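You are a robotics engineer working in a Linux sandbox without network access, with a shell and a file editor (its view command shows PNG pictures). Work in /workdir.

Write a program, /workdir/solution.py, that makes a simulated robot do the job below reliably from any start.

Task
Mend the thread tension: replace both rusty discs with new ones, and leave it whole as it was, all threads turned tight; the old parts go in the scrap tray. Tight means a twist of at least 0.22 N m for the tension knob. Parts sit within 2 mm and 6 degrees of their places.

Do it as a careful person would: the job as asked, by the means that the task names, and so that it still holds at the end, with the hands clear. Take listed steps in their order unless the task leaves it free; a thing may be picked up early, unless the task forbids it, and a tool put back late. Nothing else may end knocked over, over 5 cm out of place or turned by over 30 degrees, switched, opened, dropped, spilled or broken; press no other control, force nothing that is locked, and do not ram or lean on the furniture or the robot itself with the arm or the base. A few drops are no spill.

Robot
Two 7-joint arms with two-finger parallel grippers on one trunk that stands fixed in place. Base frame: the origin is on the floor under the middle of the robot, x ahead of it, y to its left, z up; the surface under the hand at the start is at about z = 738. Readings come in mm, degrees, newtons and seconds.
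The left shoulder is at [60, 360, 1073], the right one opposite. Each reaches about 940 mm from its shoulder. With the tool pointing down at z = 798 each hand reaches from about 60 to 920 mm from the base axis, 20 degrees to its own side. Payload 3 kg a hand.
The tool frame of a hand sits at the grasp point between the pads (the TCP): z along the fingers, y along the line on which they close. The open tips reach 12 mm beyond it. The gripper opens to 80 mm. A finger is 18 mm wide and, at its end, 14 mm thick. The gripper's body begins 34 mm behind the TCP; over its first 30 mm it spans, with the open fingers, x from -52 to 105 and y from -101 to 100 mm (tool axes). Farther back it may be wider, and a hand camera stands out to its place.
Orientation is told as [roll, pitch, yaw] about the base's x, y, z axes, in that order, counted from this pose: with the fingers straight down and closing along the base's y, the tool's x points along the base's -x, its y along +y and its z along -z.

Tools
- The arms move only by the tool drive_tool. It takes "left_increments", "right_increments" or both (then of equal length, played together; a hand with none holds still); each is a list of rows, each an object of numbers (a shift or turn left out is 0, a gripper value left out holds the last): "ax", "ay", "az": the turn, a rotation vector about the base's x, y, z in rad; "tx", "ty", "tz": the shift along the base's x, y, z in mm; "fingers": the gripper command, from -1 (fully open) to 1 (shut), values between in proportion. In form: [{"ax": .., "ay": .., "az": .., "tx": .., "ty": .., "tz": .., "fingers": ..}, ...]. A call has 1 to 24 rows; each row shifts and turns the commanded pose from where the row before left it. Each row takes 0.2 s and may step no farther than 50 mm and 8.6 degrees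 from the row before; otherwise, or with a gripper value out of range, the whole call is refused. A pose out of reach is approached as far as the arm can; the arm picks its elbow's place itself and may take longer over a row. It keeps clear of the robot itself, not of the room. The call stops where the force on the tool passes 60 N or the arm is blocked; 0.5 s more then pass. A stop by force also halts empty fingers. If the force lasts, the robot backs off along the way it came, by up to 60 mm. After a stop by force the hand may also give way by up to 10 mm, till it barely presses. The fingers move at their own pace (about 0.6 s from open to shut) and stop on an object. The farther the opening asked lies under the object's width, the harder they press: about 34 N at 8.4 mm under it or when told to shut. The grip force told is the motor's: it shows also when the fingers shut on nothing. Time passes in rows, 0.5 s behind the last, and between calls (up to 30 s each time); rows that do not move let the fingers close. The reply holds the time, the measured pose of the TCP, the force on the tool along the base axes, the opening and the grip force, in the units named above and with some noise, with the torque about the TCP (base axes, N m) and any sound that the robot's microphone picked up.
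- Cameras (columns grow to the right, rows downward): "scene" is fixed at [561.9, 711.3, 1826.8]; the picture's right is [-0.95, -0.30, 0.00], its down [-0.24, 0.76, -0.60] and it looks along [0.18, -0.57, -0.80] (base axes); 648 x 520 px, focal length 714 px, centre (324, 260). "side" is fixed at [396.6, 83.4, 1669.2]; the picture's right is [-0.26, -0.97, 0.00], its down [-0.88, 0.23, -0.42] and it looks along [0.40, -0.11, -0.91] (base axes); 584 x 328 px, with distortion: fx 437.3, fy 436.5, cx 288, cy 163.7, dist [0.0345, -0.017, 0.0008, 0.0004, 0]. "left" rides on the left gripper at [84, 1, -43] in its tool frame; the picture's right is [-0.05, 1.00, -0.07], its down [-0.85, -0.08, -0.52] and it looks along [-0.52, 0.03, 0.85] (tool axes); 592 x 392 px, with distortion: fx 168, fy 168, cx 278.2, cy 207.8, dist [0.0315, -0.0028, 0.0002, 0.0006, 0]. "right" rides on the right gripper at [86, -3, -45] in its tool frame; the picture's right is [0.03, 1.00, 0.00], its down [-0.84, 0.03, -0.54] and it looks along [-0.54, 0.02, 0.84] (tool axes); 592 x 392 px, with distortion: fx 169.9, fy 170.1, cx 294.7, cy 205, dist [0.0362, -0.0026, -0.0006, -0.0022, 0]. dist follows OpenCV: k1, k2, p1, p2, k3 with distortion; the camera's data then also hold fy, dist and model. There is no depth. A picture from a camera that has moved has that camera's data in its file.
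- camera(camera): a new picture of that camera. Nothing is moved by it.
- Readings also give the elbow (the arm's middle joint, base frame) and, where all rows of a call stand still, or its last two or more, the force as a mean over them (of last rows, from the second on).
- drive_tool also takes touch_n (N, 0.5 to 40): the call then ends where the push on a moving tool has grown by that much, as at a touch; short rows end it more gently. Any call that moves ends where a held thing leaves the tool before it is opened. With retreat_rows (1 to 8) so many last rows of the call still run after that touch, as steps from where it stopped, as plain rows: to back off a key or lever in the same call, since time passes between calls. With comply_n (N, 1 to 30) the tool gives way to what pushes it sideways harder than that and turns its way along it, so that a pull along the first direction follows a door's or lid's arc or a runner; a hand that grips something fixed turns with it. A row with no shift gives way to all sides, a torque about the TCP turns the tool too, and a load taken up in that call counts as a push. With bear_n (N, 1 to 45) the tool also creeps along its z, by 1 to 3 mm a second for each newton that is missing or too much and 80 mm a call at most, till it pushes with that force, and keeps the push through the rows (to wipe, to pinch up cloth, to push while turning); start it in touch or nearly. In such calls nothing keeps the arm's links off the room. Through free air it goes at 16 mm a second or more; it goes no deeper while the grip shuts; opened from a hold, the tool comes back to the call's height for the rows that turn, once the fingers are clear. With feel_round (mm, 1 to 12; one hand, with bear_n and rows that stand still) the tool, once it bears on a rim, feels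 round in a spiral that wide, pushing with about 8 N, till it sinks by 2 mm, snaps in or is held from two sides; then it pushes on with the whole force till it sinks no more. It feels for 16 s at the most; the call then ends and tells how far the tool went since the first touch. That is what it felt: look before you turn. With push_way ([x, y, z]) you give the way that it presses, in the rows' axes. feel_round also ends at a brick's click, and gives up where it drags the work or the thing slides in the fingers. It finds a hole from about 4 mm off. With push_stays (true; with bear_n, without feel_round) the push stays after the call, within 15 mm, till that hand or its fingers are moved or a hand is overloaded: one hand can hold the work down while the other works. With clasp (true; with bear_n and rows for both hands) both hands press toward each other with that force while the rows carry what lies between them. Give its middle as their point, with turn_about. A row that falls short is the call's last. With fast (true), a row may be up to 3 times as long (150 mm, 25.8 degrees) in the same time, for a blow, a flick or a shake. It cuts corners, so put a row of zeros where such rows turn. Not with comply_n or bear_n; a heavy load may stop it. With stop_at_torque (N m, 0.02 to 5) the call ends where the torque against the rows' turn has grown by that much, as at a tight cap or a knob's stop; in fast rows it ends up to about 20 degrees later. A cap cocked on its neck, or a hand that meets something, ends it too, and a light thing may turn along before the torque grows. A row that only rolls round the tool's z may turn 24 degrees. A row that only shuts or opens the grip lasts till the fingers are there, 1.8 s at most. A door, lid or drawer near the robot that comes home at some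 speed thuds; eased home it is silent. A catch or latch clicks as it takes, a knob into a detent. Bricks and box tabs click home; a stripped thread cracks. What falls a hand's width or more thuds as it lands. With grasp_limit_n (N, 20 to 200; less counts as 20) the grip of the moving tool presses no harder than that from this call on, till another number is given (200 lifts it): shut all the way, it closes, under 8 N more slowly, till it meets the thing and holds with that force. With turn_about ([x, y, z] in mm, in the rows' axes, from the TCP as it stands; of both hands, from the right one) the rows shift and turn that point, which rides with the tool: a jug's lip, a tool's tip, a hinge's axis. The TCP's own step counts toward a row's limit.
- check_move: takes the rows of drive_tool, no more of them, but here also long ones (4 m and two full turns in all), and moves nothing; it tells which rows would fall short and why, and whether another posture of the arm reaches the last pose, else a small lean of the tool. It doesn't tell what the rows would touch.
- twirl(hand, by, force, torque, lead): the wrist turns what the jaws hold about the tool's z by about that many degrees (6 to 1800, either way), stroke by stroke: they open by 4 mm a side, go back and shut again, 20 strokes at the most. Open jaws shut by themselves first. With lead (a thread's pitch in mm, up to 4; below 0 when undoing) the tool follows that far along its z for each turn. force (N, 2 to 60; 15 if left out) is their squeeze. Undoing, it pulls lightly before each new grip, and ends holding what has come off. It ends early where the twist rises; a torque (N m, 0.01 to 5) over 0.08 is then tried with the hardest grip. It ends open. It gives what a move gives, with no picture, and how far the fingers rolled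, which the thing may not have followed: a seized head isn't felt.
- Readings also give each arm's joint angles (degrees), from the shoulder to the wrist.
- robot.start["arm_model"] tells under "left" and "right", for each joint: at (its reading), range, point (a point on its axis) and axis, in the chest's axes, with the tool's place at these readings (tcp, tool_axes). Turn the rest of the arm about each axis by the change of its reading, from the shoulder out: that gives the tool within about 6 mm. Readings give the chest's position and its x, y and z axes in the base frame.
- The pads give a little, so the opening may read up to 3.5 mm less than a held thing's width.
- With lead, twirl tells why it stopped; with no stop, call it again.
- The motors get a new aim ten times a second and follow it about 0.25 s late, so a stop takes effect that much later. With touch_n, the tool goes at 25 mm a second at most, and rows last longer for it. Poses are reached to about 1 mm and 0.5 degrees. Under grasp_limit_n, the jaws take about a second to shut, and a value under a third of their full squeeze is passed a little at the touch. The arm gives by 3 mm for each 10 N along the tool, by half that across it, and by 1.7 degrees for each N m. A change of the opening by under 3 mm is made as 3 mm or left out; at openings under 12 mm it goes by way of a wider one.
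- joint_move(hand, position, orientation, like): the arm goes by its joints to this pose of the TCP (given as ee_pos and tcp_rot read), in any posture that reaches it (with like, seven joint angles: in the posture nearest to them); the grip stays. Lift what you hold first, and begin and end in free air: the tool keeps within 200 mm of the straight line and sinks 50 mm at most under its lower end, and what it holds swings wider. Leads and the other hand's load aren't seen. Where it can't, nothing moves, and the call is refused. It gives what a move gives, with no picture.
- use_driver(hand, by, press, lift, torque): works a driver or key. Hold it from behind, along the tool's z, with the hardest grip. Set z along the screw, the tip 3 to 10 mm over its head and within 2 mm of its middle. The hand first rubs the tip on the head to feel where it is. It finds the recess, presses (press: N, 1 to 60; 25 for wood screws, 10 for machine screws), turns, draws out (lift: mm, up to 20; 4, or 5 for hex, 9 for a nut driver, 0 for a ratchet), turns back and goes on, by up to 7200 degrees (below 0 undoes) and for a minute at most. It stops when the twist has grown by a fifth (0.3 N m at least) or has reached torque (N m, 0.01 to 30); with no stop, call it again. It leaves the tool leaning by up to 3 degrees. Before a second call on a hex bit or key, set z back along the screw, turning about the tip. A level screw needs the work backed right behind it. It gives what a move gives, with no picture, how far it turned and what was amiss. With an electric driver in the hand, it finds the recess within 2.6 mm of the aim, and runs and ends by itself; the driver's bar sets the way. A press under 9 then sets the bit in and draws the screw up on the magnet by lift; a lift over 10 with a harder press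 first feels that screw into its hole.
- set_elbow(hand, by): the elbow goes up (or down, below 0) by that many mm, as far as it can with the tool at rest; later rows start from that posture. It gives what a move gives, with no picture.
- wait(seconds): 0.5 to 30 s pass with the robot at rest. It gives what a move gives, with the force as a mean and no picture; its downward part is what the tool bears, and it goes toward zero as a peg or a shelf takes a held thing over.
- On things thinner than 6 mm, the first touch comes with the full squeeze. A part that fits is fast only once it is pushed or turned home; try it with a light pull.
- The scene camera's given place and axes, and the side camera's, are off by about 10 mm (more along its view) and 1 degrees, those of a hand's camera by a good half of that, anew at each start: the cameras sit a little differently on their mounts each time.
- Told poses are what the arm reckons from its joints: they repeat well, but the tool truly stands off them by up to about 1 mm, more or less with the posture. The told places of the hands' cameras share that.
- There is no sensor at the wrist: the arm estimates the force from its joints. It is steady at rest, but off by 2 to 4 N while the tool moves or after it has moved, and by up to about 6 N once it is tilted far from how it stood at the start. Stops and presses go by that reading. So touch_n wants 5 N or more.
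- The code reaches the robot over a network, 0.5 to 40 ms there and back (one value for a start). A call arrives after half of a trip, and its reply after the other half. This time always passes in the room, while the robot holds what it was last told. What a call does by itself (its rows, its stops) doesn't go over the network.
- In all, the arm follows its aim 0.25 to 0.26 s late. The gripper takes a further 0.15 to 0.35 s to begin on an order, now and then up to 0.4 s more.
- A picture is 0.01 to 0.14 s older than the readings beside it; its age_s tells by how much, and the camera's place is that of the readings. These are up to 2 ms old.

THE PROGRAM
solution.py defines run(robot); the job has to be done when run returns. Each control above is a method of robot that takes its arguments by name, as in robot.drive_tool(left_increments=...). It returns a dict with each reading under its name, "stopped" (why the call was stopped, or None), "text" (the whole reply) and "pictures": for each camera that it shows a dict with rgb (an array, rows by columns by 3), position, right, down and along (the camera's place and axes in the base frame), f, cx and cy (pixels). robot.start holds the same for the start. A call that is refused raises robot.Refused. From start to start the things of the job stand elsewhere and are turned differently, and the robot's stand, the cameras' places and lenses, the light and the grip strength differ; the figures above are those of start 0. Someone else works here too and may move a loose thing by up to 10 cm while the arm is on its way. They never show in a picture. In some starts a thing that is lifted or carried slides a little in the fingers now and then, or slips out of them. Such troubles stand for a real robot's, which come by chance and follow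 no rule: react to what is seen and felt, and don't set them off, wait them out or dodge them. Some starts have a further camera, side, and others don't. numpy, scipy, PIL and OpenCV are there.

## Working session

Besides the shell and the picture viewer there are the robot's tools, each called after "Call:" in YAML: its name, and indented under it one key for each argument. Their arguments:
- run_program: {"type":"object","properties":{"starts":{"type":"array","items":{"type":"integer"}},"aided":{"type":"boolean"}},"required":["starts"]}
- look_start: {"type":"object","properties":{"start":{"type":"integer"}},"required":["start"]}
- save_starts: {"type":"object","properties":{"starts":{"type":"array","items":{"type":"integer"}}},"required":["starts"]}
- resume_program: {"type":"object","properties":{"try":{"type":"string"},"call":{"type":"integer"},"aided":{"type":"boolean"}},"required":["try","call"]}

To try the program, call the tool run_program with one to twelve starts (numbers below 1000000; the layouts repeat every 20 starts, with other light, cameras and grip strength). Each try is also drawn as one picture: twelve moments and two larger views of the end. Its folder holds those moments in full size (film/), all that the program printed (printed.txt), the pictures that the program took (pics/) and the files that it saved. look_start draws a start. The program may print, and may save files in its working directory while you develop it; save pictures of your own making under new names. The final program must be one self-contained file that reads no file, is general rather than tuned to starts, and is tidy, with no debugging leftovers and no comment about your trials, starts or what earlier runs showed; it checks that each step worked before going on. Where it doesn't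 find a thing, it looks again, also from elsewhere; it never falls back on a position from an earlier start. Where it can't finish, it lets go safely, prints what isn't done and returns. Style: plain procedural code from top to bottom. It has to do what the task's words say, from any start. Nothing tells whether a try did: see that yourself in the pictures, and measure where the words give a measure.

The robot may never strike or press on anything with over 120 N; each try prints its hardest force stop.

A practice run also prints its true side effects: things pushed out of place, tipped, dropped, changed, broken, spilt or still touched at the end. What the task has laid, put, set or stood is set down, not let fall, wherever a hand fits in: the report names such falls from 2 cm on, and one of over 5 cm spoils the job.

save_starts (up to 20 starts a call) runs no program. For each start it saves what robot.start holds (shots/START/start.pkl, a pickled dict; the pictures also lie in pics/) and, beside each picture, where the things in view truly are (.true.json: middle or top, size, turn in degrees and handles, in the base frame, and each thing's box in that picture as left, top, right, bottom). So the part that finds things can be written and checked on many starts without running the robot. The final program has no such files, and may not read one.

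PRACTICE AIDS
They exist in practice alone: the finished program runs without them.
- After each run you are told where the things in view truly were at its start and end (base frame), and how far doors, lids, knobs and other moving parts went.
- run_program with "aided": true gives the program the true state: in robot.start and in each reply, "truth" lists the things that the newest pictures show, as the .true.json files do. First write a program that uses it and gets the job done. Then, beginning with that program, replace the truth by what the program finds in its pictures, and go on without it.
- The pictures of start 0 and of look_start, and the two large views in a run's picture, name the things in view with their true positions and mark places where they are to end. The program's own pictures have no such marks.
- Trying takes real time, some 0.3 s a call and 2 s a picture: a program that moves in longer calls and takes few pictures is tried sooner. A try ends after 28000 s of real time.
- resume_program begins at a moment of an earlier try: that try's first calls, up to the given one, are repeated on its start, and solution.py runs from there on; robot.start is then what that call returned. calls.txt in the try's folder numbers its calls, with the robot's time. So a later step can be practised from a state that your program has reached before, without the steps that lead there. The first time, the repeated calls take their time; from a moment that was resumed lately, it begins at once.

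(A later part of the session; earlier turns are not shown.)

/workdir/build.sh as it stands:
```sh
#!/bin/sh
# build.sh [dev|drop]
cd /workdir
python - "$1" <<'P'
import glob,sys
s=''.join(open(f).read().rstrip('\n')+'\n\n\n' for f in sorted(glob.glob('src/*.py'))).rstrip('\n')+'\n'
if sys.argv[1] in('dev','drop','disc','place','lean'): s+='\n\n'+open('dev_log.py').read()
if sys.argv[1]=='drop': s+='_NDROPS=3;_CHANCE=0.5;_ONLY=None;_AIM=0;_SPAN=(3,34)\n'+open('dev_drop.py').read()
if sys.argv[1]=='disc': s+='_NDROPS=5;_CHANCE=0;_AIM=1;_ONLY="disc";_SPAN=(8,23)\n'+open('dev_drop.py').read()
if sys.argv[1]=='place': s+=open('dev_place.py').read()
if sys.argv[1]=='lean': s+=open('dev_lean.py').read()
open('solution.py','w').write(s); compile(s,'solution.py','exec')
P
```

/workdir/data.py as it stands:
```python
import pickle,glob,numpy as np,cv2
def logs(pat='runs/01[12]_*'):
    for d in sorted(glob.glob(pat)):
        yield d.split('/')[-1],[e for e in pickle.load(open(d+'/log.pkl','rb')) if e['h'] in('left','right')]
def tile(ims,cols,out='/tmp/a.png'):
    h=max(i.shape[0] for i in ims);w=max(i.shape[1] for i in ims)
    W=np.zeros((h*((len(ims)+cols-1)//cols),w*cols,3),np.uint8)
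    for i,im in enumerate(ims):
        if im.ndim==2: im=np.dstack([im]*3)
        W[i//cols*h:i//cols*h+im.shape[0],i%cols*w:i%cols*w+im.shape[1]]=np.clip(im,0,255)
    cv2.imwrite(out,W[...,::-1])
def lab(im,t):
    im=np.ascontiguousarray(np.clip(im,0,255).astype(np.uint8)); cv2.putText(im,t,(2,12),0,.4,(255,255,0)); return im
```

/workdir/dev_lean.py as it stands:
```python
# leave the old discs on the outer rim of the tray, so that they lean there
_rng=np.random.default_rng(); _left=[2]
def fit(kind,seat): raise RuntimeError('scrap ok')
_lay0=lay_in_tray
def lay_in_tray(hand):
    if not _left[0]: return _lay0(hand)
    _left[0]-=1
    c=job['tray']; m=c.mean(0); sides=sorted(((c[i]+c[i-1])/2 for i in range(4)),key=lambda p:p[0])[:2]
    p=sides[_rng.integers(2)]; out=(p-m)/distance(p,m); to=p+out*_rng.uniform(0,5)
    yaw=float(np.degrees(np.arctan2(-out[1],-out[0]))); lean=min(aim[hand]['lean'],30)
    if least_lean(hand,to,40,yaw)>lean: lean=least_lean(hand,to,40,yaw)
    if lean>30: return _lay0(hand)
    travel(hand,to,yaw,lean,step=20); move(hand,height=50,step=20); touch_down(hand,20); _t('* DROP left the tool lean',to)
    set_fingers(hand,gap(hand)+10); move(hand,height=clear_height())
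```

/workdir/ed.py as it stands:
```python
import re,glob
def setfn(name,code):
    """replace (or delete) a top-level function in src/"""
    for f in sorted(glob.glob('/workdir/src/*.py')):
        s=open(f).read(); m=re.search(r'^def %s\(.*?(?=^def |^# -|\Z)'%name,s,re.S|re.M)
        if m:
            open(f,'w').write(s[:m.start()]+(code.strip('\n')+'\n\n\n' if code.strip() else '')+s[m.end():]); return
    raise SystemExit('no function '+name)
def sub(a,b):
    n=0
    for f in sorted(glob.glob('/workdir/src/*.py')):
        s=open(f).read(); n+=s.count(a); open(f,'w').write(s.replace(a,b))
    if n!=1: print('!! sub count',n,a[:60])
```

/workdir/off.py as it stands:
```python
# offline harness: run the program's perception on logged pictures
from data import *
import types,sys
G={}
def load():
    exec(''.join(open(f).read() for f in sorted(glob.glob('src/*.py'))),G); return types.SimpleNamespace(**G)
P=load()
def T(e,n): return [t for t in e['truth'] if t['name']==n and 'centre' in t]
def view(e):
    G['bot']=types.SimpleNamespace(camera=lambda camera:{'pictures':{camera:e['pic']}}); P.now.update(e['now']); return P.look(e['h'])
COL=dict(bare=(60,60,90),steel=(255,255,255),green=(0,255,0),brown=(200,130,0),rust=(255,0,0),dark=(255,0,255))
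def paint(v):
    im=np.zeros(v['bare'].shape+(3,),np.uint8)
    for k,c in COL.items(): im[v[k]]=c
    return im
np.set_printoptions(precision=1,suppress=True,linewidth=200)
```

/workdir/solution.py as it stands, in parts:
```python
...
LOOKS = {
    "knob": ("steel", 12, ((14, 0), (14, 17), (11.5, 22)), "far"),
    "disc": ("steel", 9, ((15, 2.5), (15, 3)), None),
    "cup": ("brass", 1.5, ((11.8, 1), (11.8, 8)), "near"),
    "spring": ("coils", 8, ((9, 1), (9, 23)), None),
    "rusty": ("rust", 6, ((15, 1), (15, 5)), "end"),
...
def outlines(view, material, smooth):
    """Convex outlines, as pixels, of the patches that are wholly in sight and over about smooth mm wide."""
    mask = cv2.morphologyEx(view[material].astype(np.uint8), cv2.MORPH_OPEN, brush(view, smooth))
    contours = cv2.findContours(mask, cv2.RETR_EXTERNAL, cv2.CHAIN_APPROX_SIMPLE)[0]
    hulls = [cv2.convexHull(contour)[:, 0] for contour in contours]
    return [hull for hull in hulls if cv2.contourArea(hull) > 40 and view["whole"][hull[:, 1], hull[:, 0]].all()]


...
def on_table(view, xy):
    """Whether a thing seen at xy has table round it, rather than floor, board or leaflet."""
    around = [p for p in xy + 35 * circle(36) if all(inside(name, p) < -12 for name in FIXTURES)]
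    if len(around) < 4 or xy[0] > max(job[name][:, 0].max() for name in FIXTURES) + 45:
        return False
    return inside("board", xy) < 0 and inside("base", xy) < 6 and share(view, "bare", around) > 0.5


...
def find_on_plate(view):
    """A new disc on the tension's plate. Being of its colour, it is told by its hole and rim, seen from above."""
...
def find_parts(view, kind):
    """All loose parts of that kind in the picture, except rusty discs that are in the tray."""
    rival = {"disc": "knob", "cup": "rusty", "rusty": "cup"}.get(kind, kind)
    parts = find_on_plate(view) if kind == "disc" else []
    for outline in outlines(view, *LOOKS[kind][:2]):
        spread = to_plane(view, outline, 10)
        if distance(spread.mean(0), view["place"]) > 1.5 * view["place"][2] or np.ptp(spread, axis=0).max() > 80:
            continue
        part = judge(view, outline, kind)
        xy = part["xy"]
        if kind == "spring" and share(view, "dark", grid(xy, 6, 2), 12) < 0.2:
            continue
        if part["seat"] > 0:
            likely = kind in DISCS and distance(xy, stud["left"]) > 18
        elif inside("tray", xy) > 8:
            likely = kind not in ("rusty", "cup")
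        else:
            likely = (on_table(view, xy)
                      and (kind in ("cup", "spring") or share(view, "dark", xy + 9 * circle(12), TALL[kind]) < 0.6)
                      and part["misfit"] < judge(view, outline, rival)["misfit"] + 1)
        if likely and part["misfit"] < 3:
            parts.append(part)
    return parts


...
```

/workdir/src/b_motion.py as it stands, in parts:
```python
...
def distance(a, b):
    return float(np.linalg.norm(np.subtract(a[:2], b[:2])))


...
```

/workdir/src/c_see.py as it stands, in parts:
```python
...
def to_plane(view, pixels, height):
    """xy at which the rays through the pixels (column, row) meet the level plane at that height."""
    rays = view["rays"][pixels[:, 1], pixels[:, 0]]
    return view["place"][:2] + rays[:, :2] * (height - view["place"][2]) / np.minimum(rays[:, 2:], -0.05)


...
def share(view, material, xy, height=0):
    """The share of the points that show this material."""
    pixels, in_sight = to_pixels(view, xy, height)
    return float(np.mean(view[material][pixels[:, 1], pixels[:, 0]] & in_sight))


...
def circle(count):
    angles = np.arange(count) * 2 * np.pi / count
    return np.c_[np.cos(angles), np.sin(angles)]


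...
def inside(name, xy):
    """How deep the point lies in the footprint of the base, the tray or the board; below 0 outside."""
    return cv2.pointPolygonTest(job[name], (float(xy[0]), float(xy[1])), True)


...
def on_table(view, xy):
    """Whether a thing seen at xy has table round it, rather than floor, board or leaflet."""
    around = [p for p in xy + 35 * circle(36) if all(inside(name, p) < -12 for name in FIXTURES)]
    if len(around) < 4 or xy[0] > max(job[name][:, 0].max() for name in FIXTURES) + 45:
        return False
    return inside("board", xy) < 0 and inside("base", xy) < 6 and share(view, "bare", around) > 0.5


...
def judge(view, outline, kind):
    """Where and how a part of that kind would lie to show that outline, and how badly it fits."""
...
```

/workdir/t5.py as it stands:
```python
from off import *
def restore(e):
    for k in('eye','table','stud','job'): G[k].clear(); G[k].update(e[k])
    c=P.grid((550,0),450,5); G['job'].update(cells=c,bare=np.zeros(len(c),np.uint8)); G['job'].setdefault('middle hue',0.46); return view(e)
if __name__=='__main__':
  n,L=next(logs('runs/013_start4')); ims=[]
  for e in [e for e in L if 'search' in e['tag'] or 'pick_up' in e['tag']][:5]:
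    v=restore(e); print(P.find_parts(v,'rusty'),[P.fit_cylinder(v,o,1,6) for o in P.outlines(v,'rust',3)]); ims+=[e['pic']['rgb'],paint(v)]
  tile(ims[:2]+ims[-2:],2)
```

```bash
cd /workdir && python - <<'E'
from ed import *
sub('''    parts = find_on_plate(view) if kind == "disc" else []
    for outline in outlines(view, *LOOKS[kind][:2]):
''','''    parts, patches = [], outlines(view, *LOOKS[kind][:2])
    if kind == "disc":
        parts += find_on_plate(view)
        patches += outlines(view, "steel", 15)  # parts a disc from what it lies against
    for outline in patches:
''')
E
python - <<'E'
import sys,os; os.chdir('/workdir'); sys.path.insert(0,'.')
from t5 import *
n,L=next(logs('runs/057_start272'))
for e in L[-2:]+[e for e in L if 'look_closely<fetch<fit' in e['tag']][:2]:
    print([(p['xy'],round(p['seat']),round(p['misfit'],2)) for p in P.find_parts(restore(e),'disc')])
E
cd /workdir && ./build.sh && cat > tidy.py <<'E'
import ast,re,collections
s=open('/workdir/solution.py').read(); t=ast.parse(s)
names=collections.Counter(n.id for n in ast.walk(t) if isinstance(n,ast.Name) and isinstance(n.ctx,ast.Load))
top=[n.name for n in t.body if isinstance(n,ast.FunctionDef)]+[x.id for n in t.body if isinstance(n,ast.Assign) for x in n.targets]+[(a.asname or a.name) for n in t.body if isinstance(n,(ast.Import,ast.ImportFrom)) for a in n.names]
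print('unused',[n for n in top if not names[n] and n!='run'])
for f in t.body:
    if isinstance(f,ast.FunctionDef):
        ld={n.id for n in ast.walk(f) if isinstance(n,ast.Name) and isinstance(n.ctx,ast.Load)}
        st={n.id for n in ast.walk(f) if isinstance(n,ast.Name) and isinstance(n.ctx,ast.Store)}|{a.arg for a in f.args.args}
        if st-ld-{'_','bot'}: print(f.name,st-ld)
print('long',[i+1 for i,l in enumerate(s.split('\n')) if len(l)>120],'lines',s.count('\n'))
print(re.findall(r'.*(?:open\(|pickle|truth|trace|print\(|imwrite).*',s))
E
python tidy.py; cp solution.py sol_061_clean.py
```

```text
[]
[]
[(array([ 582.7, -274.6]), 20, 0.61), (array([ 611.4, -338.7]), 20, 0.84), (array([ 582.7, -274.6]), 20, 0.57), (array([ 611.3, -338.5]), 20, 0.62)]
[(array([ 610.7, -337.5]), 20, 0.57), (array([ 610.7, -337.5]), 20, 0.48)]
unused []
long [] lines 1155
['    print("The %s camera does not show the pads; going on with its told place." % hand)', '        print("Stopped:", trouble)', '        print("Not done: the rusty discs are not off the stud.")', '        print("Not done: the rusty discs are not both in the scrap tray.")', '        print("Not done: the tension is not whole and tight with two new discs.")']
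```

```bash
cd /workdir && python - <<'E'
from t5 import *
n,L=next(logs('runs/057_start272'))
for e in L[-2:]+[L[60]]:
    v=restore(e)
    for w in(12,15,18,21):
      for o in P.outlines(v,'steel',w):
        sp=P.to_plane(v,o,10)
        if P.distance(sp.mean(0),(724,-38))<30:
            p=P.judge(v,o,'disc'); xy=p['xy']; around=[q for q in xy+35*P.circle(36) if all(P.inside(k,q)<-12 for k in P.FIXTURES)]
            print(w,p,P.on_table(v,xy),len(around),P.share(v,'bare',around),P.judge(v,o,'knob')['misfit'])
E
```

```text
12 {'xy': array([724.3, -37.4]), 'seat': 0, 'misfit': 0.874710679323313, 'upright': True, 'heading': None} False 22 0.45454545454545453 1.9338448284951029
15 {'xy': array([724.3, -37.4]), 'seat': 0, 'misfit': 0.50291282285701, 'upright': True, 'heading': None} False 22 0.45454545454545453 1.222036375144099
18 {'xy': array([724.1, -37.3]), 'seat': 0, 'misfit': 0.5243845441716656, 'upright': True, 'heading': None} False 22 0.45454545454545453 0.7863185425702577
12 {'xy': array([725.4, -38.5]), 'seat': 0, 'misfit': 0.80832096188999, 'upright': True, 'heading': None} False 22 0.45454545454545453 1.4643206289841175
15 {'xy': array([725.4, -38.5]), 'seat': 0, 'misfit': 0.48735385817586263, 'upright': True, 'heading': None} False 22 0.45454545454545453 0.7008782757209981
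18 {'xy': array([725.4, -38.5]), 'seat': 0, 'misfit': 0.42406062726716187, 'upright': True, 'heading': None} False 22 0.45454545454545453 0.6081378583252326
21 {'xy': array([725.4, -38.5]), 'seat': 0, 'misfit': 0.3803467900661441, 'upright': True, 'heading': None} False 22 0.45454545454545453 0.5034851148434863
12 {'xy': array([725.2, -38.4]), 'seat': 0, 'misfit': 0.9038879270354914, 'upright': True, 'heading': None} False 22 0.5 1.5407416793941087
12 {'xy': array([741.8, -40.1]), 'seat': 0, 'misfit': np.float32(5.5221148), 'upright': True, 'heading': None} False 30 0.43333333333333335 4.778630452252093
15 {'xy': array([725.3, -38.4]), 'seat': 0, 'misfit': 0.5668154842268065, 'upright': True, 'heading': None} False 22 0.5 0.8295046216783389
18 {'xy': array([725.3, -38.3]), 'seat': 0, 'misfit': 0.47023011565509587, 'upright': True, 'heading': None} False 22 0.5 0.6383929556556996
21 {'xy': array([725.4, -38.3]), 'seat': 0, 'misfit': 0.39330784069754554, 'upright': True, 'heading': None} False 22 0.5 0.5992416802603298
```

```bash
cd /workdir && cat > t50.py <<'E'
from t5 import *
import multiprocessing as mp
cv2.setNumThreads(1)
def band(view, xy):
    job=G['job']; around = [p for p in xy + 35 * P.circle(36) if all(P.inside(name, p) < -12 for name in P.FIXTURES)]
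    if len(around) < 4 or xy[0] > max(job[name][:, 0].max() for name in P.FIXTURES) + 45: return False
    return P.inside("board", xy) < 0 and P.inside("base", xy) < 6 and 0.4< P.share(view, "bare", around) <= 0.5
G['on_table']=band
def f(d):
    n,L=next(logs(d)); o=[]; c=0
    for i,e in enumerate(L):
        if not e['tag'].startswith(('search')) or not e['truth']: continue
        v=restore(e); c+=1
        for k in (['rusty'] if 'scrap' in e['tag'] else ['disc','cup','spring']):
            o+=[(n,i,k,p['xy'],round(p['misfit'],1)) for p in P.find_parts(v,k) if p['seat']==0 and P.inside('tray',p['xy'])<=8]
    return c,o
if __name__=='__main__':
    D=[x[:-8] for x in sorted(glob.glob('runs/05[0-7]*/log.pkl'))]
    with mp.Pool(2) as p: R=p.map(f,D,1)
    print(len(D),sum(r[0] for r in R)); R=sum([r[1] for r in R],[])
    for r in R[:20]: print(r)
E
time python t50.py; python - <<'E'
from ed import *
sub('share(view, "bare", around) > 0.5','share(view, "bare", around) > 0.4')
E
./build.sh && python tidy.py | head -2 && cp solution.py sol_061_clean.py
```

```text
14 456
('050_start240', 28, 'spring', array([797.8,  37.6]), 1.9)
('050_start240', 36, 'spring', array([797.8,  35.7]), 1.9)
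('057_start272', 59, 'disc', array([724.2, -37.2]), 0.3)
('057_start272', 60, 'disc', array([725.3, -38.4]), 0.6)
('057_start272', 69, 'disc', array([724.3, -37.4]), 0.5)
('057_start272', 70, 'disc', array([725.4, -38.5]), 0.5)
unused []
long [] lines 1155
real	0m20.744s
user	0m36.684s
sys	0m1.815s
```

```bash
cd /workdir && grep -E '# pic (28|36) ' runs/050_start240/trace.txt | cut -c1-260; cmp solution.py sol_061_clean.py && tail -5 solution.py
```

```text
484.2 # pic 28 right search<fetch<fit n_disc[770,14,796] n_disc[752,-26,784] ng_cup[590,15,742] spring[591,15,754] n_knob[591,94,749] y_disc[765,200,744] y_disc[765,200,747] _board[786,-212,751] p_tray[762,199,750]
565.2 # pic 36 right search<fetch<fit n_disc[771,14,796] n_disc[766,-26,784] ng_cup[590,15,742] spring[591,15,754] n_knob[591,94,749] y_disc[765,200,744] y_disc[765,200,747] _board[786,-212,751] p_tray[762,199,750]
        print("Not done: the rusty discs are not off the stud.")
    if not scrapped:
        print("Not done: the rusty discs are not both in the scrap tray.")
    if not whole:
        print("Not done: the tension is not whole and tight with two new discs.")
```

Call:
run_program:
  starts: [164,165,166,167,168,169,170,171,172,173,174,175]

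```text
start 164: the program ran to its end; ended at 737 s after 456 calls; force stops 0; side effects: none; picture: runs/061_start164/film.png
truly, at the start (base frame, mm): tension disc middle [784.0, -242.0, 768.0], turned 109.0 degrees; tension disc middle [786.0, -309.0, 768.0], turned -69.0 degrees; spring cup middle [786.0, -96.0, 816.0], turned -89.0 degrees; tension spring middle [786.0, -96.0, 828.0], turned -89.0 degrees; tension knob middle [786.0, -97.0, 853.0], turned 141.0 degrees; rusty disc middle [786.0, -97.0, 810.0], turned -89.0 degrees; scrap tray top [765.0, 106.0, 750.0], turned -87.0 degrees; scrap tray middle [765.0, 106.0, 758.0], turned -87.0 degrees; peg board middle [785.0, -275.0, 760.0], turned -88.0 degrees
truly, at the end (base frame, mm): tension disc middle [785.0, -97.0, 806.0], turned 109.0 degrees; tension disc middle [786.0, -96.0, 810.0], turned -70.0 degrees; spring cup middle [786.0, -96.0, 816.0], turned -90.0 degrees; tension spring middle [786.0, -96.0, 828.0], turned -90.0 degrees; tension knob middle [786.0, -97.0, 851.0], turned -170.0 degrees; rusty disc middle [757.0, 98.0, 756.0], turned -63.0 degrees; scrap tray top [766.0, 107.0, 750.0], turned -88.0 degrees

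start 165: the program ran to its end; ended at 679 s after 420 calls; force stops 0; side effects: none; picture: runs/061_start165/film.png
truly, at the start (base frame, mm): tension disc middle [640.0, -269.0, 767.0], turned -65.0 degrees; tension disc middle [636.0, -335.0, 767.0], turned 93.0 degrees; spring cup middle [668.0, -106.0, 814.0], turned -96.0 degrees; tension spring middle [668.0, -106.0, 826.0], turned -96.0 degrees; tension knob middle [668.0, -106.0, 849.0], turned 157.0 degrees; rusty disc middle [668.0, -106.0, 804.0], turned -96.0 degrees; rusty disc middle [668.0, -106.0, 808.0], turned -96.0 degrees; scrap tray top [633.0, 74.0, 750.0], turned -112.0 degrees; scrap tray middle [633.0, 74.0, 759.0], turned -112.0 degrees; peg board middle [638.0, -302.0, 759.0], turned -93.0 degrees
truly, at the end (base frame, mm): tension disc middle [668.0, -105.0, 808.0], turned -66.0 degrees; tension disc middle [668.0, -105.0, 804.0], turned 92.0 degrees; spring cup middle [668.0, -106.0, 814.0], turned -102.0 degrees; tension spring middle [668.0, -106.0, 826.0], turned -101.0 degrees; tension knob middle [668.0, -106.0, 849.0], turned -141.0 degrees; rusty disc middle [638.0, 77.0, 752.0], turned -97.0 degrees; rusty disc middle [640.0, 76.0, 756.0], turned -97.0 degrees; scrap tray top [633.0, 73.0, 750.0], turned -112.0 degrees; peg board middle [638.0, -302.0, 759.0], turned -93.0 degrees

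start 166: the program ran to its end; ended at 713 s after 437 calls; force stops 0; side effects: none; picture: runs/061_start166/film.png
truly, at the start (base frame, mm): tension disc middle [555.0, -174.0, 751.0], turned 129.0 degrees; tension disc middle [591.0, -229.0, 751.0], turned -61.0 degrees; spring cup middle [724.0, 13.0, 799.0], turned -101.0 degrees; tension spring middle [724.0, 13.0, 811.0], turned -101.0 degrees; tension knob middle [724.0, 13.0, 834.0], turned 4.0 degrees; rusty disc middle [724.0, 13.0, 789.0], turned -101.0 degrees; rusty disc middle [724.0, 13.0, 793.0], turned -101.0 degrees; scrap tray top [763.0, 265.0, 734.0], turned -115.0 degrees; scrap tray middle [763.0, 265.0, 743.0], turned -115.0 degrees; peg board middle [573.0, -201.0, 744.0], turned -56.0 degrees
truly, at the end (base frame, mm): tension disc middle [725.0, 12.0, 789.0], turned 129.0 degrees; tension disc middle [725.0, 13.0, 793.0], turned -61.0 degrees; spring cup middle [725.0, 13.0, 799.0], turned -102.0 degrees; tension spring middle [725.0, 13.0, 811.0], turned -102.0 degrees; tension knob middle [724.0, 13.0, 834.0], turned -135.0 degrees; rusty disc middle [767.0, 268.0, 736.0], turned -101.0 degrees; rusty disc middle [768.0, 269.0, 740.0], turned -100.0 degrees; scrap tray top [763.0, 265.0, 734.0], turned -115.0 degrees; peg board middle [573.0, -202.0, 744.0], turned -56.0 degrees

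start 167: the program ran to its end; ended at 752 s after 457 calls; force stops 1, the hardest at 80 N; side effects: none; picture: runs/061_start167/film.png
truly, at the start (base frame, mm): tension disc middle [723.0, 148.0, 757.0], turned -57.0 degrees; tension disc middle [697.0, 216.0, 757.0], turned 120.0 degrees; spring cup middle [742.0, -100.0, 809.0], turned -91.0 degrees; tension spring middle [742.0, -100.0, 822.0], turned -91.0 degrees; tension knob middle [742.0, -100.0, 848.0], turned -118.0 degrees; rusty disc middle [742.0, -100.0, 798.0], turned -91.0 degrees; rusty disc middle [742.0, -100.0, 802.0], turned -91.0 degrees; scrap tray top [626.0, -252.0, 738.0], turned 52.0 degrees; scrap tray middle [626.0, -252.0, 747.0], turned 52.0 degrees; peg board middle [709.0, 182.0, 749.0], turned 111.0 degrees
truly, at the end (base frame, mm): tension disc middle [742.0, -100.0, 802.0], turned -57.0 degrees; tension disc middle [742.0, -100.0, 798.0], turned 120.0 degrees; spring cup middle [742.0, -100.0, 809.0], turned -100.0 degrees; tension spring middle [742.0, -100.0, 822.0], turned -97.0 degrees; tension knob middle [742.0, -100.0, 847.0], turned 163.0 degrees; rusty disc middle [624.0, -239.0, 740.0], turned -84.0 degrees; rusty disc middle [623.0, -237.0, 745.0], turned -83.0 degrees; scrap tray top [611.0, -224.0, 738.0], turned 45.0 degrees; scrap tray middle [611.0, -224.0, 747.0], turned 45.0 degrees

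start 168: the program ran to its end; ended at 784 s after 471 calls; force stops 0; side effects: none; picture: runs/061_start168/film.png
truly, at the start (base frame, mm): tension disc middle [803.0, -116.0, 770.0], turned -132.0 degrees; tension disc middle [781.0, -186.0, 770.0], turned 68.0 degrees; spring cup middle [721.0, 28.0, 822.0], turned -79.0 degrees; tension spring middle [721.0, 28.0, 835.0], turned -79.0 degrees; tension knob middle [721.0, 28.0, 860.0], turned -79.0 degrees; rusty disc middle [721.0, 28.0, 811.0], turned -79.0 degrees; rusty disc middle [721.0, 28.0, 815.0], turned -79.0 degrees; scrap tray top [739.0, 283.0, 751.0], turned -56.0 degrees; scrap tray middle [739.0, 283.0, 759.0], turned -56.0 degrees; peg board middle [792.0, -152.0, 762.0], turned -107.0 degrees
truly, at the end (base frame, mm): tension disc middle [722.0, 28.0, 811.0], turned -133.0 degrees; tension disc middle [722.0, 27.0, 815.0], turned 67.0 degrees; spring cup middle [722.0, 28.0, 822.0], turned -79.0 degrees; tension spring middle [722.0, 28.0, 835.0], turned -79.0 degrees; tension knob middle [721.0, 28.0, 860.0], turned -51.0 degrees; rusty disc middle [743.0, 282.0, 753.0], turned -79.0 degrees; rusty disc middle [743.0, 282.0, 757.0], turned -78.0 degrees; scrap tray top [742.0, 282.0, 751.0], turned -56.0 degrees

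start 169: the program ran to its end; ended at 731 s after 447 calls; force stops 0; side effects: none; picture: runs/061_start169/film.png
truly, at the start (base frame, mm): tension disc middle [654.0, 55.0, 761.0], turned 68.0 degrees; tension disc middle [629.0, -9.0, 761.0], turned 82.0 degrees; spring cup middle [714.0, 165.0, 810.0], turned -78.0 degrees; tension spring middle [714.0, 165.0, 823.0], turned -78.0 degrees; tension knob middle [714.0, 165.0, 847.0], turned -36.0 degrees; rusty disc middle [714.0, 165.0, 800.0], turned -78.0 degrees; rusty disc middle [714.0, 165.0, 804.0], turned -78.0 degrees; scrap tray top [600.0, 322.0, 743.0], turned -104.0 degrees; scrap tray middle [600.0, 322.0, 751.0], turned -104.0 degrees; peg board middle [641.0, 23.0, 753.0], turned -111.0 degrees
truly, at the end (base frame, mm): tension disc middle [714.0, 164.0, 800.0], turned 68.0 degrees; tension disc middle [715.0, 164.0, 804.0], turned 82.0 degrees; spring cup middle [715.0, 164.0, 810.0], turned -78.0 degrees; tension spring middle [715.0, 164.0, 823.0], turned -78.0 degrees; tension knob middle [714.0, 165.0, 846.0], turned -120.0 degrees; rusty disc middle [606.0, 323.0, 745.0], turned -79.0 degrees; rusty disc middle [606.0, 323.0, 749.0], turned -79.0 degrees; scrap tray top [602.0, 319.0, 743.0], turned -104.0 degrees; scrap tray middle [602.0, 319.0, 751.0], turned -104.0 degrees

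start 170: the program ran to its end; ended at 706 s after 424 calls; force stops 0; side effects: none; picture: runs/061_start170/film.png
truly, at the start (base frame, mm): tension disc middle [824.0, -113.0, 771.0], turned -81.0 degrees; tension disc middle [826.0, -181.0, 771.0], turned -97.0 degrees; spring cup middle [748.0, 55.0, 821.0], turned -79.0 degrees; tension spring middle [748.0, 55.0, 833.0], turned -79.0 degrees; tension knob middle [748.0, 55.0, 858.0], turned 55.0 degrees; rusty disc middle [748.0, 55.0, 810.0], turned -79.0 degrees; rusty disc middle [748.0, 55.0, 814.0], turned -79.0 degrees; scrap tray top [654.0, 241.0, 753.0], turned -65.0 degrees; scrap tray middle [654.0, 241.0, 762.0], turned -65.0 degrees
truly, at the end (base frame, mm): tension disc middle [748.0, 56.0, 810.0], turned -82.0 degrees; tension disc middle [748.0, 56.0, 814.0], turned -97.0 degrees; spring cup middle [748.0, 56.0, 821.0], turned -78.0 degrees; tension spring middle [748.0, 55.0, 833.0], turned -78.0 degrees; tension knob middle [748.0, 55.0, 857.0], turned -104.0 degrees; rusty disc middle [658.0, 242.0, 755.0], turned -78.0 degrees; rusty disc middle [658.0, 241.0, 759.0], turned -79.0 degrees; scrap tray top [655.0, 245.0, 753.0], turned -65.0 degrees; scrap tray middle [655.0, 245.0, 762.0], turned -65.0 degrees

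start 171: the program ran to its end; ended at 782 s after 463 calls; force stops 0; side effects: none; picture: runs/061_start171/film.png
truly, at the start (base frame, mm): tension disc middle [792.0, -107.0, 761.0], turned 67.0 degrees; tension disc middle [773.0, -179.0, 761.0], turned 73.0 degrees; spring cup middle [783.0, 101.0, 814.0], turned -86.0 degrees; tension spring middle [783.0, 101.0, 828.0], turned -86.0 degrees; tension knob middle [783.0, 101.0, 854.0], turned -86.0 degrees; rusty disc middle [783.0, 101.0, 807.0], turned -86.0 degrees; scrap tray top [652.0, 355.0, 741.0], turned -81.0 degrees; peg board middle [783.0, -143.0, 752.0], turned -105.0 degrees; scrap tray middle [652.0, 355.0, 749.0], turned -81.0 degrees
truly, at the end (base frame, mm): tension disc middle [783.0, 101.0, 803.0], turned 66.0 degrees; tension disc middle [783.0, 101.0, 807.0], turned 73.0 degrees; spring cup middle [783.0, 100.0, 814.0], turned -85.0 degrees; tension spring middle [783.0, 101.0, 828.0], turned -85.0 degrees; tension knob middle [783.0, 101.0, 854.0], turned -131.0 degrees; rusty disc middle [653.0, 354.0, 743.0], turned -85.0 degrees; rusty disc middle [653.0, 354.0, 747.0], turned -85.0 degrees; scrap tray top [652.0, 356.0, 741.0], turned -81.0 degrees; scrap tray middle [652.0, 356.0, 749.0], turned -81.0 degrees

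start 172: the program ran to its end; ended at 727 s after 445 calls; force stops 0; side effects: none; picture: runs/061_start172/film.png
truly, at the start (base frame, mm): tension disc middle [582.0, -275.0, 756.0], turned -78.0 degrees; tension disc middle [610.0, -338.0, 756.0], turned 131.0 degrees; spring cup middle [659.0, -76.0, 805.0], turned -94.0 degrees; tension spring middle [659.0, -76.0, 817.0], turned -94.0 degrees; tension knob middle [659.0, -76.0, 842.0], turned -48.0 degrees; rusty disc middle [659.0, -76.0, 795.0], turned -94.0 degrees; rusty disc middle [659.0, -76.0, 799.0], turned -94.0 degrees; scrap tray top [610.0, 116.0, 738.0], turned -132.0 degrees; peg board middle [596.0, -306.0, 748.0], turned -66.0 degrees
truly, at the end (base frame, mm): tension disc middle [660.0, -76.0, 799.0], turned -79.0 degrees; tension disc middle [660.0, -76.0, 795.0], turned 130.0 degrees; spring cup middle [660.0, -76.0, 805.0], turned -94.0 degrees; tension spring middle [660.0, -76.0, 817.0], turned -95.0 degrees; tension knob middle [659.0, -76.0, 841.0], turned 160.0 degrees; rusty disc middle [614.0, 117.0, 740.0], turned -95.0 degrees; rusty disc middle [614.0, 117.0, 744.0], turned -95.0 degrees; scrap tray top [611.0, 115.0, 738.0], turned -132.0 degrees; peg board middle [596.0, -306.0, 748.0], turned -66.0 degrees

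start 173: the program ran to its end; ended at 744 s after 455 calls; force stops 0; side effects: none; picture: runs/061_start173/film.png
truly, at the start (base frame, mm): tension disc middle [770.0, -170.0, 759.0], turned -79.0 degrees; tension disc middle [762.0, -237.0, 759.0], turned -99.0 degrees; spring cup middle [767.0, -58.0, 808.0], turned -92.0 degrees; tension spring middle [767.0, -58.0, 821.0], turned -92.0 degrees; tension knob middle [767.0, -58.0, 844.0], turned -92.0 degrees; rusty disc middle [767.0, -58.0, 802.0], turned -92.0 degrees; scrap tray top [655.0, 173.0, 742.0], turned -65.0 degrees; scrap tray middle [655.0, 173.0, 750.0], turned -65.0 degrees; peg board middle [766.0, -204.0, 751.0], turned -97.0 degrees
truly, at the end (base frame, mm): tension disc middle [768.0, -58.0, 798.0], turned -39.0 degrees; tension disc middle [768.0, -58.0, 802.0], turned -98.0 degrees; spring cup middle [768.0, -58.0, 808.0], turned -92.0 degrees; tension spring middle [768.0, -58.0, 821.0], turned -92.0 degrees; tension knob middle [767.0, -58.0, 844.0], turned -53.0 degrees; rusty disc middle [656.0, 167.0, 744.0], turned -91.0 degrees; rusty disc middle [656.0, 168.0, 747.0], turned -91.0 degrees; scrap tray top [655.0, 174.0, 742.0], turned -65.0 degrees

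start 174: the program ran to its end; ended at 763 s after 464 calls; force stops 0; side effects: none; picture: runs/061_start174/film.png
truly, at the start (base frame, mm): tension disc middle [590.0, -239.0, 761.0], turned -129.0 degrees; tension disc middle [556.0, -301.0, 761.0], turned 86.0 degrees; spring cup middle [616.0, 23.0, 813.0], turned -89.0 degrees; tension spring middle [616.0, 23.0, 825.0], turned -89.0 degrees; tension knob middle [616.0, 23.0, 852.0], turned 58.0 degrees; rusty disc middle [616.0, 23.0, 802.0], turned -89.0 degrees; rusty disc middle [616.0, 23.0, 806.0], turned -89.0 degrees; scrap tray top [481.0, 229.0, 742.0], turned -58.0 degrees; scrap tray middle [481.0, 229.0, 751.0], turned -58.0 degrees; peg board middle [573.0, -270.0, 753.0], turned -118.0 degrees; leaflet middle [821.0, -75.0, 881.0], turned -81.0 degrees
truly, at the end (base frame, mm): tension disc middle [616.0, 23.0, 806.0], turned -129.0 degrees; tension disc middle [616.0, 22.0, 802.0], turned 86.0 degrees; spring cup middle [615.0, 22.0, 812.0], turned -90.0 degrees; tension spring middle [616.0, 23.0, 825.0], turned -90.0 degrees; tension knob middle [616.0, 23.0, 850.0], turned -179.0 degrees; rusty disc middle [483.0, 226.0, 745.0], turned -89.0 degrees; rusty disc middle [484.0, 226.0, 749.0], turned -89.0 degrees; scrap tray top [483.0, 227.0, 742.0], turned -58.0 degrees; scrap tray middle [483.0, 227.0, 751.0], turned -58.0 degrees; peg board middle [573.0, -270.0, 753.0], turned -118.0 degrees

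start 175: the program ran to its end; ended at 689 s after 431 calls; force stops 0; side effects: none; picture: runs/061_start175/film.png
truly, at the start (base frame, mm): tension disc middle [719.0, -237.0, 770.0], turned -79.0 degrees; tension disc middle [735.0, -299.0, 770.0], turned 94.0 degrees; spring cup middle [637.0, -71.0, 817.0], turned -87.0 degrees; tension spring middle [637.0, -71.0, 828.0], turned -87.0 degrees; tension knob middle [637.0, -71.0, 852.0], turned 59.0 degrees; rusty disc middle [637.0, -71.0, 807.0], turned -87.0 degrees; rusty disc middle [637.0, -71.0, 811.0], turned -87.0 degrees; scrap tray top [549.0, 189.0, 753.0], turned -122.0 degrees; scrap tray middle [549.0, 189.0, 762.0], turned -122.0 degrees; peg board middle [727.0, -268.0, 763.0], turned -76.0 degrees
truly, at the end (base frame, mm): tension disc middle [638.0, -71.0, 811.0], turned -84.0 degrees; tension disc middle [637.0, -71.0, 807.0], turned 94.0 degrees; spring cup middle [638.0, -71.0, 817.0], turned -85.0 degrees; tension spring middle [638.0, -72.0, 828.0], turned -86.0 degrees; tension knob middle [637.0, -71.0, 851.0], turned -58.0 degrees; rusty disc middle [557.0, 191.0, 755.0], turned -86.0 degrees; rusty disc middle [557.0, 191.0, 759.0], turned -86.0 degrees; scrap tray top [550.0, 191.0, 753.0], turned -122.0 degrees; scrap tray middle [550.0, 191.0, 762.0], turned -122.0 degrees
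Not done: the rusty discs are not both in the scrap tray.
```

```bash
cd /workdir && ls runs/061_start167 runs/061_start167/pics | head -80 | tr '\n' ' '; echo; head -3 runs/061_start167/calls.txt | cut -c1-200; grep -n -i -E 'stop|force' runs/061_start167/calls.txt | cut -c1-140 | head -5; grep -E 'camera' runs/061_start167/calls.txt | cut -c1-50 | tr '\n' ';'; echo; grep -E 'camera' runs/061_start175/calls.txt | cut -c1-50 | tr '\n' ';'
```

```text
runs/061_start167: calls.txt film film.png pics printed.txt solution.py  runs/061_start167/pics: 000_left.json 000_left.png 000_right.json 000_right.png 000_scene.json 000_scene.png 000_side.json 000_side.png 004_left.json 004_left.png 008_left.json 008_left.png 014_right.json 014_right.png 016_right.json 016_right.png 028_left.json 028_left.png 031_left.json 031_left.png 043_right.json 043_right.png 046_right.json 046_right.png 049_right.json 049_right.png 131_right.json 131_right.png 154_right.json 154_right.png 177_right.json 177_right.png 194_right.json 194_right.png 196_right.json 196_right.png 198_right.json 198_right.png 200_right.json 200_right.png 206_left.json 206_left.png 211_right.json 211_right.png 213_right.json 213_right.png 217_right.json 217_right.png 219_right.json 219_right.png 223_right.json 223_right.png 225_right.json 225_right.png 237_left.json 237_left.png 240_left.json 240_left.png 275_left.json 275_left.png 278_left.json 278_left.png 310_right.json 310_right.png 313_right.json 313_right.png 342_right.json 342_right.png 348_right.json 348_right.png 
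1 1.2 s drive_tool
2 3.2 s drive_tool
3 4.7 s drive_tool
4 4.7 s camera;7 7.1 s camera;12 13.3 s camera;14 15.8 s camera;24 33.0 s camera;26 35.2 s camera;36 52.2 s camera;38 54.7 s camera;41 59.1 s camera;107 173.9 s camera;127 214.6 s camera;147 260.4 s camera;162 292.4 s camera;164 293.8 s camera;166 295.9 s camera;168 298.3 s camera;173 306.1 s camera;178 312.9 s camera;180 315.9 s camera;183 319.8 s camera;185 323.4 s camera;189 330.5 s camera;191 334.1 s camera;202 350.2 s camera;205 353.0 s camera;237 412.9 s camera;240 415.8 s camera;269 469.0 s camera;272 471.7 s camera;300 514.9 s camera;305 519.1 s camera;
4 3.9 s camera;6 5.5 s camera;10 11.0 s camera;12 12.9 s camera;22 27.7 s camera;24 30.0 s camera;34 45.9 s camera;36 48.1 s camera;39 52.3 s camera;104 165.6 s camera;124 205.1 s camera;145 251.2 s camera;160 282.3 s camera;162 283.8 s camera;164 285.8 s camera;166 288.2 s camera;168 290.7 s camera;172 296.0 s camera;174 298.4 s camera;176 301.3 s camera;178 304.9 s camera;182 312.0 s camera;187 320.6 s camera;191 327.7 s camera;195 331.3 s camera;222 374.4 s camera;225 377.1 s camera;249 417.4 s camera;252 420.0 s camera;278 461.0 s camera;281 464.1 s camera;
```

```bash
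cd /workdir && ./build.sh dev
```

```text
(no output)
```

Call:
run_program:
  starts: [167,175]
  aided: true

```text
start 167: the program ran to its end; ended at 717 s after 425 calls; force stops 0; side effects: none; picture: runs/062_start167/film.png
truly, at the start (base frame, mm): tension disc middle [723.0, 148.0, 757.0], turned -57.0 degrees; tension disc middle [697.0, 216.0, 757.0], turned 120.0 degrees; spring cup middle [742.0, -100.0, 809.0], turned -91.0 degrees; tension spring middle [742.0, -100.0, 822.0], turned -91.0 degrees; tension knob middle [742.0, -100.0, 848.0], turned -118.0 degrees; rusty disc middle [742.0, -100.0, 798.0], turned -91.0 degrees; rusty disc middle [742.0, -100.0, 802.0], turned -91.0 degrees; scrap tray top [626.0, -252.0, 738.0], turned 52.0 degrees; scrap tray middle [626.0, -252.0, 747.0], turned 52.0 degrees; peg board middle [709.0, 182.0, 749.0], turned 111.0 degrees
truly, at the end (base frame, mm): tension disc middle [742.0, -100.0, 802.0], turned -57.0 degrees; tension disc middle [742.0, -100.0, 798.0], turned 121.0 degrees; spring cup middle [742.0, -101.0, 809.0], turned -92.0 degrees; tension spring middle [742.0, -100.0, 822.0], turned -92.0 degrees; tension knob middle [742.0, -100.0, 847.0], turned 163.0 degrees; rusty disc middle [629.0, -249.0, 740.0], turned -91.0 degrees; rusty disc middle [630.0, -249.0, 745.0], turned -91.0 degrees; scrap tray top [628.0, -252.0, 738.0], turned 52.0 degrees; scrap tray middle [628.0, -252.0, 747.0], turned 52.0 degrees

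start 175: the program ran to its end; ended at 703 s after 431 calls; force stops 0; side effects: none; picture: runs/062_start175/film.png
truly, at the start (base frame, mm): tension disc middle [719.0, -237.0, 770.0], turned -79.0 degrees; tension disc middle [735.0, -299.0, 770.0], turned 94.0 degrees; spring cup middle [637.0, -71.0, 817.0], turned -87.0 degrees; tension spring middle [637.0, -71.0, 828.0], turned -87.0 degrees; tension knob middle [637.0, -71.0, 852.0], turned 59.0 degrees; rusty disc middle [637.0, -71.0, 807.0], turned -87.0 degrees; rusty disc middle [637.0, -71.0, 811.0], turned -87.0 degrees; scrap tray top [549.0, 189.0, 753.0], turned -122.0 degrees; scrap tray middle [549.0, 189.0, 762.0], turned -122.0 degrees; peg board middle [727.0, -268.0, 763.0], turned -76.0 degrees
truly, at the end (base frame, mm): tension disc middle [638.0, -71.0, 807.0], turned -79.0 degrees; tension disc middle [638.0, -71.0, 811.0], turned 94.0 degrees; spring cup middle [638.0, -71.0, 817.0], turned -87.0 degrees; tension spring middle [638.0, -72.0, 828.0], turned -87.0 degrees; tension knob middle [637.0, -71.0, 851.0], turned -74.0 degrees; rusty disc middle [558.0, 190.0, 755.0], turned -87.0 degrees; rusty disc middle [558.0, 190.0, 759.0], turned -87.0 degrees; scrap tray top [550.0, 190.0, 753.0], turned -122.0 degrees; scrap tray middle [550.0, 190.0, 762.0], turned -122.0 degrees
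```

```bash
cd /workdir && cp sol_061_clean.py solution.py && python - <<'E'
from data import *
ims=[]
for n in(154,177,194,211,225,237,275,310,342):
    f=glob.glob('runs/061_start167/pics/%03d_*.png'%n)[0]; ims.append(lab(cv2.resize(cv2.imread(f)[...,::-1],None,fx=.75,fy=.75,interpolation=cv2.INTER_AREA),str(n)))
tile(ims,3)
E
grep -E 'camera' runs/062_start167/calls.txt | awk '{printf "%s@%s ",$1,$2}'; echo; tail -1 runs/062_start167/calls.txt; for s in 167 175; do grep -E 'lay_in_tray|both_in' runs/062_start$s/trace.txt | sed -E 's/(n_disc|ng_cup|spring|n_knob|_board)\[[^]]*\][0-9]* ?//g; s/ e \[[^]]*\]//; s/Tz [^ ]*//; s/STOP.*/STOP/' | cut -c1-170; done
```

```text
4@4.7 6@6.3 10@11.8 13@14.4 23@30.8 25@33.0 35@49.9 37@52.4 40@56.9 103@166.2 124@207.8 145@255.2 160@287.5 162@288.9 164@291.0 166@293.4 170@300.5 175@307.2 177@310.2 179@313.5 182@317.8 186@324.9 188@328.5 198@344.7 201@347.5 229@403.0 232@405.8 262@458.4 267@462.6 294@505.0 297@507.8 
425 716.7 s drive_tool
254.5   r travel<carry<lay_in_tray 13 [ 529.5 -253.1  158.5] [-0.1, -10.3, 0.1] F [1.1, -2.4, -1.8]  g 31.8
255.2 # pic 11 right lay_in_tray<take_off_discs<take_apart y_disc[530,-252,884]20 y_disc[532,-252,889]20 p_tray[626,-252,747]
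257.2   r lay_in_tray<take_off_discs<take_apart 6 [ 530.1 -251.6   49.9] [0.1, -19.8, 0.2] F [0.9, -1.0, -0.9]  g 31.8
258.8   r lay_in_tray<take_off_discs<take_apart 5 [ 627.1 -249.7   51.3] [0.2, -19.9, 0.1] F [-0.1, -1.9, -1.3]  g 31.8
263.1   r touch_down<lay_in_tray<take_off_discs 24 [ 627.9 -248.8   18.2] [0.1, -19.9, 0.2] F [0.7, -1.9, -0.6]  g 31.8 STOP
263.8   r touch_down<lay_in_tray<take_off_discs 1 [ 627.7 -249.2   25.8] [0.1, -19.8, 0.1] F [1.0, -0.8, -2.4]  g 31.8
265.6   r touch_down<lay_in_tray<take_off_discs 13 [ 627.4 -248.8   18.2] [0.1, -19.9, 0.2] F [0.0, -1.7, -0.3]  g 31.8 STOP
267.1   r set_fingers<let_go<lay_in_tray 3 [ 627.4 -248.8   18.2] [0.1, -19.9, 0.2] F [0.0, -1.5, -0.4]  g 43.9
269.4   r let_go<lay_in_tray<take_off_discs 8 [ 626.8 -249.4  159.7] [0.1, -19.8, 0.2] F [0.4, -1.8, -1.9]  g 43.9
328.5   r travel<both_in_tray 15 [ 626.5 -252.8  159.8] [0.0, -0.2, 0.0] F [-0.5, -0.3, -0.6]  g 13.1
328.5 # pic 22 right both_in_tray y_disc[629,-249,740] y_disc[630,-249,745] p_tray[627,-252,747]
329.4   r travel<both_in_tray 1 [ 629.1 -248.8  159.4] [0.0, -0.2, 0.0] F [0.9, -1.8, -0.6]  g 13.1
331.2   r both_in_tray 6 [ 629.4 -248.4   44.4] [0.0, -0.2, 0.0] F [0.5, -2.3, 0.7]  g 13.1
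334.7   r touch_down<both_in_tray 17 [ 629.7 -247.7   23.9] [0.0, -0.2, 0.0] F [0.3, -1.6, 0.5]  g 13.1 STOP
335.4   r touch_down<both_in_tray 1 [ 629.3 -247.9   30.7] [0.1, -0.2, 0.0] F [0.7, -1.3, -0.3]  g 13.1
337.1   r touch_down<both_in_tray 10 [ 629.6 -248.1   24.1] [0.0, -0.2, 0.0] F [0.0, -2.8, -0.2]  g 13.1 STOP
337.1 * both_in_tray () -> True
254.8   r travel<carry<lay_in_tray 17 [459.2 207.2 145.9] [0.0, -9.9, 0.1] F [0.2, -1.1, -0.2]  g 28.7
254.8 # pic 11 right lay_in_tray<take_off_discs<take_apart y_disc[461,207,887]20 y_disc[462,207,891]20 p_tray[549,189,762]
256.4   r lay_in_tray<take_off_discs<take_apart 5 [460.1 207.2  49.9] [-0.2, -19.9, -0.2] F [-0.2, 1.0, -0.1]  g 28.7
257.9   r lay_in_tray<take_off_discs<take_apart 5 [554.8 189.5  50.2] [-0.2, -19.7, -0.2] F [0.3, -0.8, -0.2]  g 28.7
262.4   r touch_down<lay_in_tray<take_off_discs 24 [555.6 190.4  17.8] [0.0, -19.9, -0.2] F [-0.3, 0.0, -0.4]  g 28.7 STOP
263.1   r touch_down<lay_in_tray<take_off_discs 1 [555.  189.5  24.6] [0.0, -19.9, -0.2] F [0.5, 0.2, -0.4]  g 28.7
265.0   r touch_down<lay_in_tray<take_off_discs 13 [555.4 190.1  17.9] [0.0, -19.9, -0.2] F [-0.1, 0.4, 1.1]  g 28.7 STOP
266.3   r set_fingers<let_go<lay_in_tray 3 [555.1 190.   17.9] [0.0, -19.9, -0.2] F [-0.4, 0.4, 0.6]  g 40.7
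268.3   r let_go<lay_in_tray<take_off_discs 7 [554.6 190.  145.5] [-0.1, -19.8, -0.2] F [0.2, 1.2, -0.8]  g 40.7
315.8   r park<travel<both_in_tray 2 [637.4 -30.9 199.9] [-0.2, 0.0, -89.9] F [-0.1, 0.9, -0.2]  g 60.5
319.6   r park<travel<both_in_tray 13 [ 421.1 -449.3  300.8] [-0.1, 0.2, -0.2] F [0.6, 0.7, 0.7]  g 60.5
322.6   l travel<both_in_tray 12 [554.4 191.7 145.6] [0.2, -0.1, 0.1] F [0.7, 0.6, 0.0]  g 12.9
322.6 # pic 22 left both_in_tray y_disc[557,191,755] y_disc[558,191,759] p_tray[550,190,762]
323.4   l travel<both_in_tray 1 [556.1 190.4 145.8] [0.2, -0.1, 0.1] F [0.5, 1.0, -0.2]  g 12.9
325.1   l both_in_tray 6 [556.5 189.9  44.2] [0.2, -0.1, 0.1] F [0.4, 1.0, 0.5]  g 12.9
328.6   l touch_down<both_in_tray 17 [556.6 189.9  23.2] [0.2, -0.1, 0.1] F [-0.3, 0.4, -0.2]  g 12.9 STOP
329.3   l touch_down<both_in_tray 1 [555.8 190.   29.9] [0.2, -0.1, 0.1] F [-0.9, 1.4, -0.7]  g 12.9
331.2   l touch_down<both_in_tray 10 [556.1 189.9  23. ] [0.2, -0.1, 0.1] F [0.1, 0.3, 0.7]  g 12.9 STOP
331.2 * both_in_tray () -> True
```

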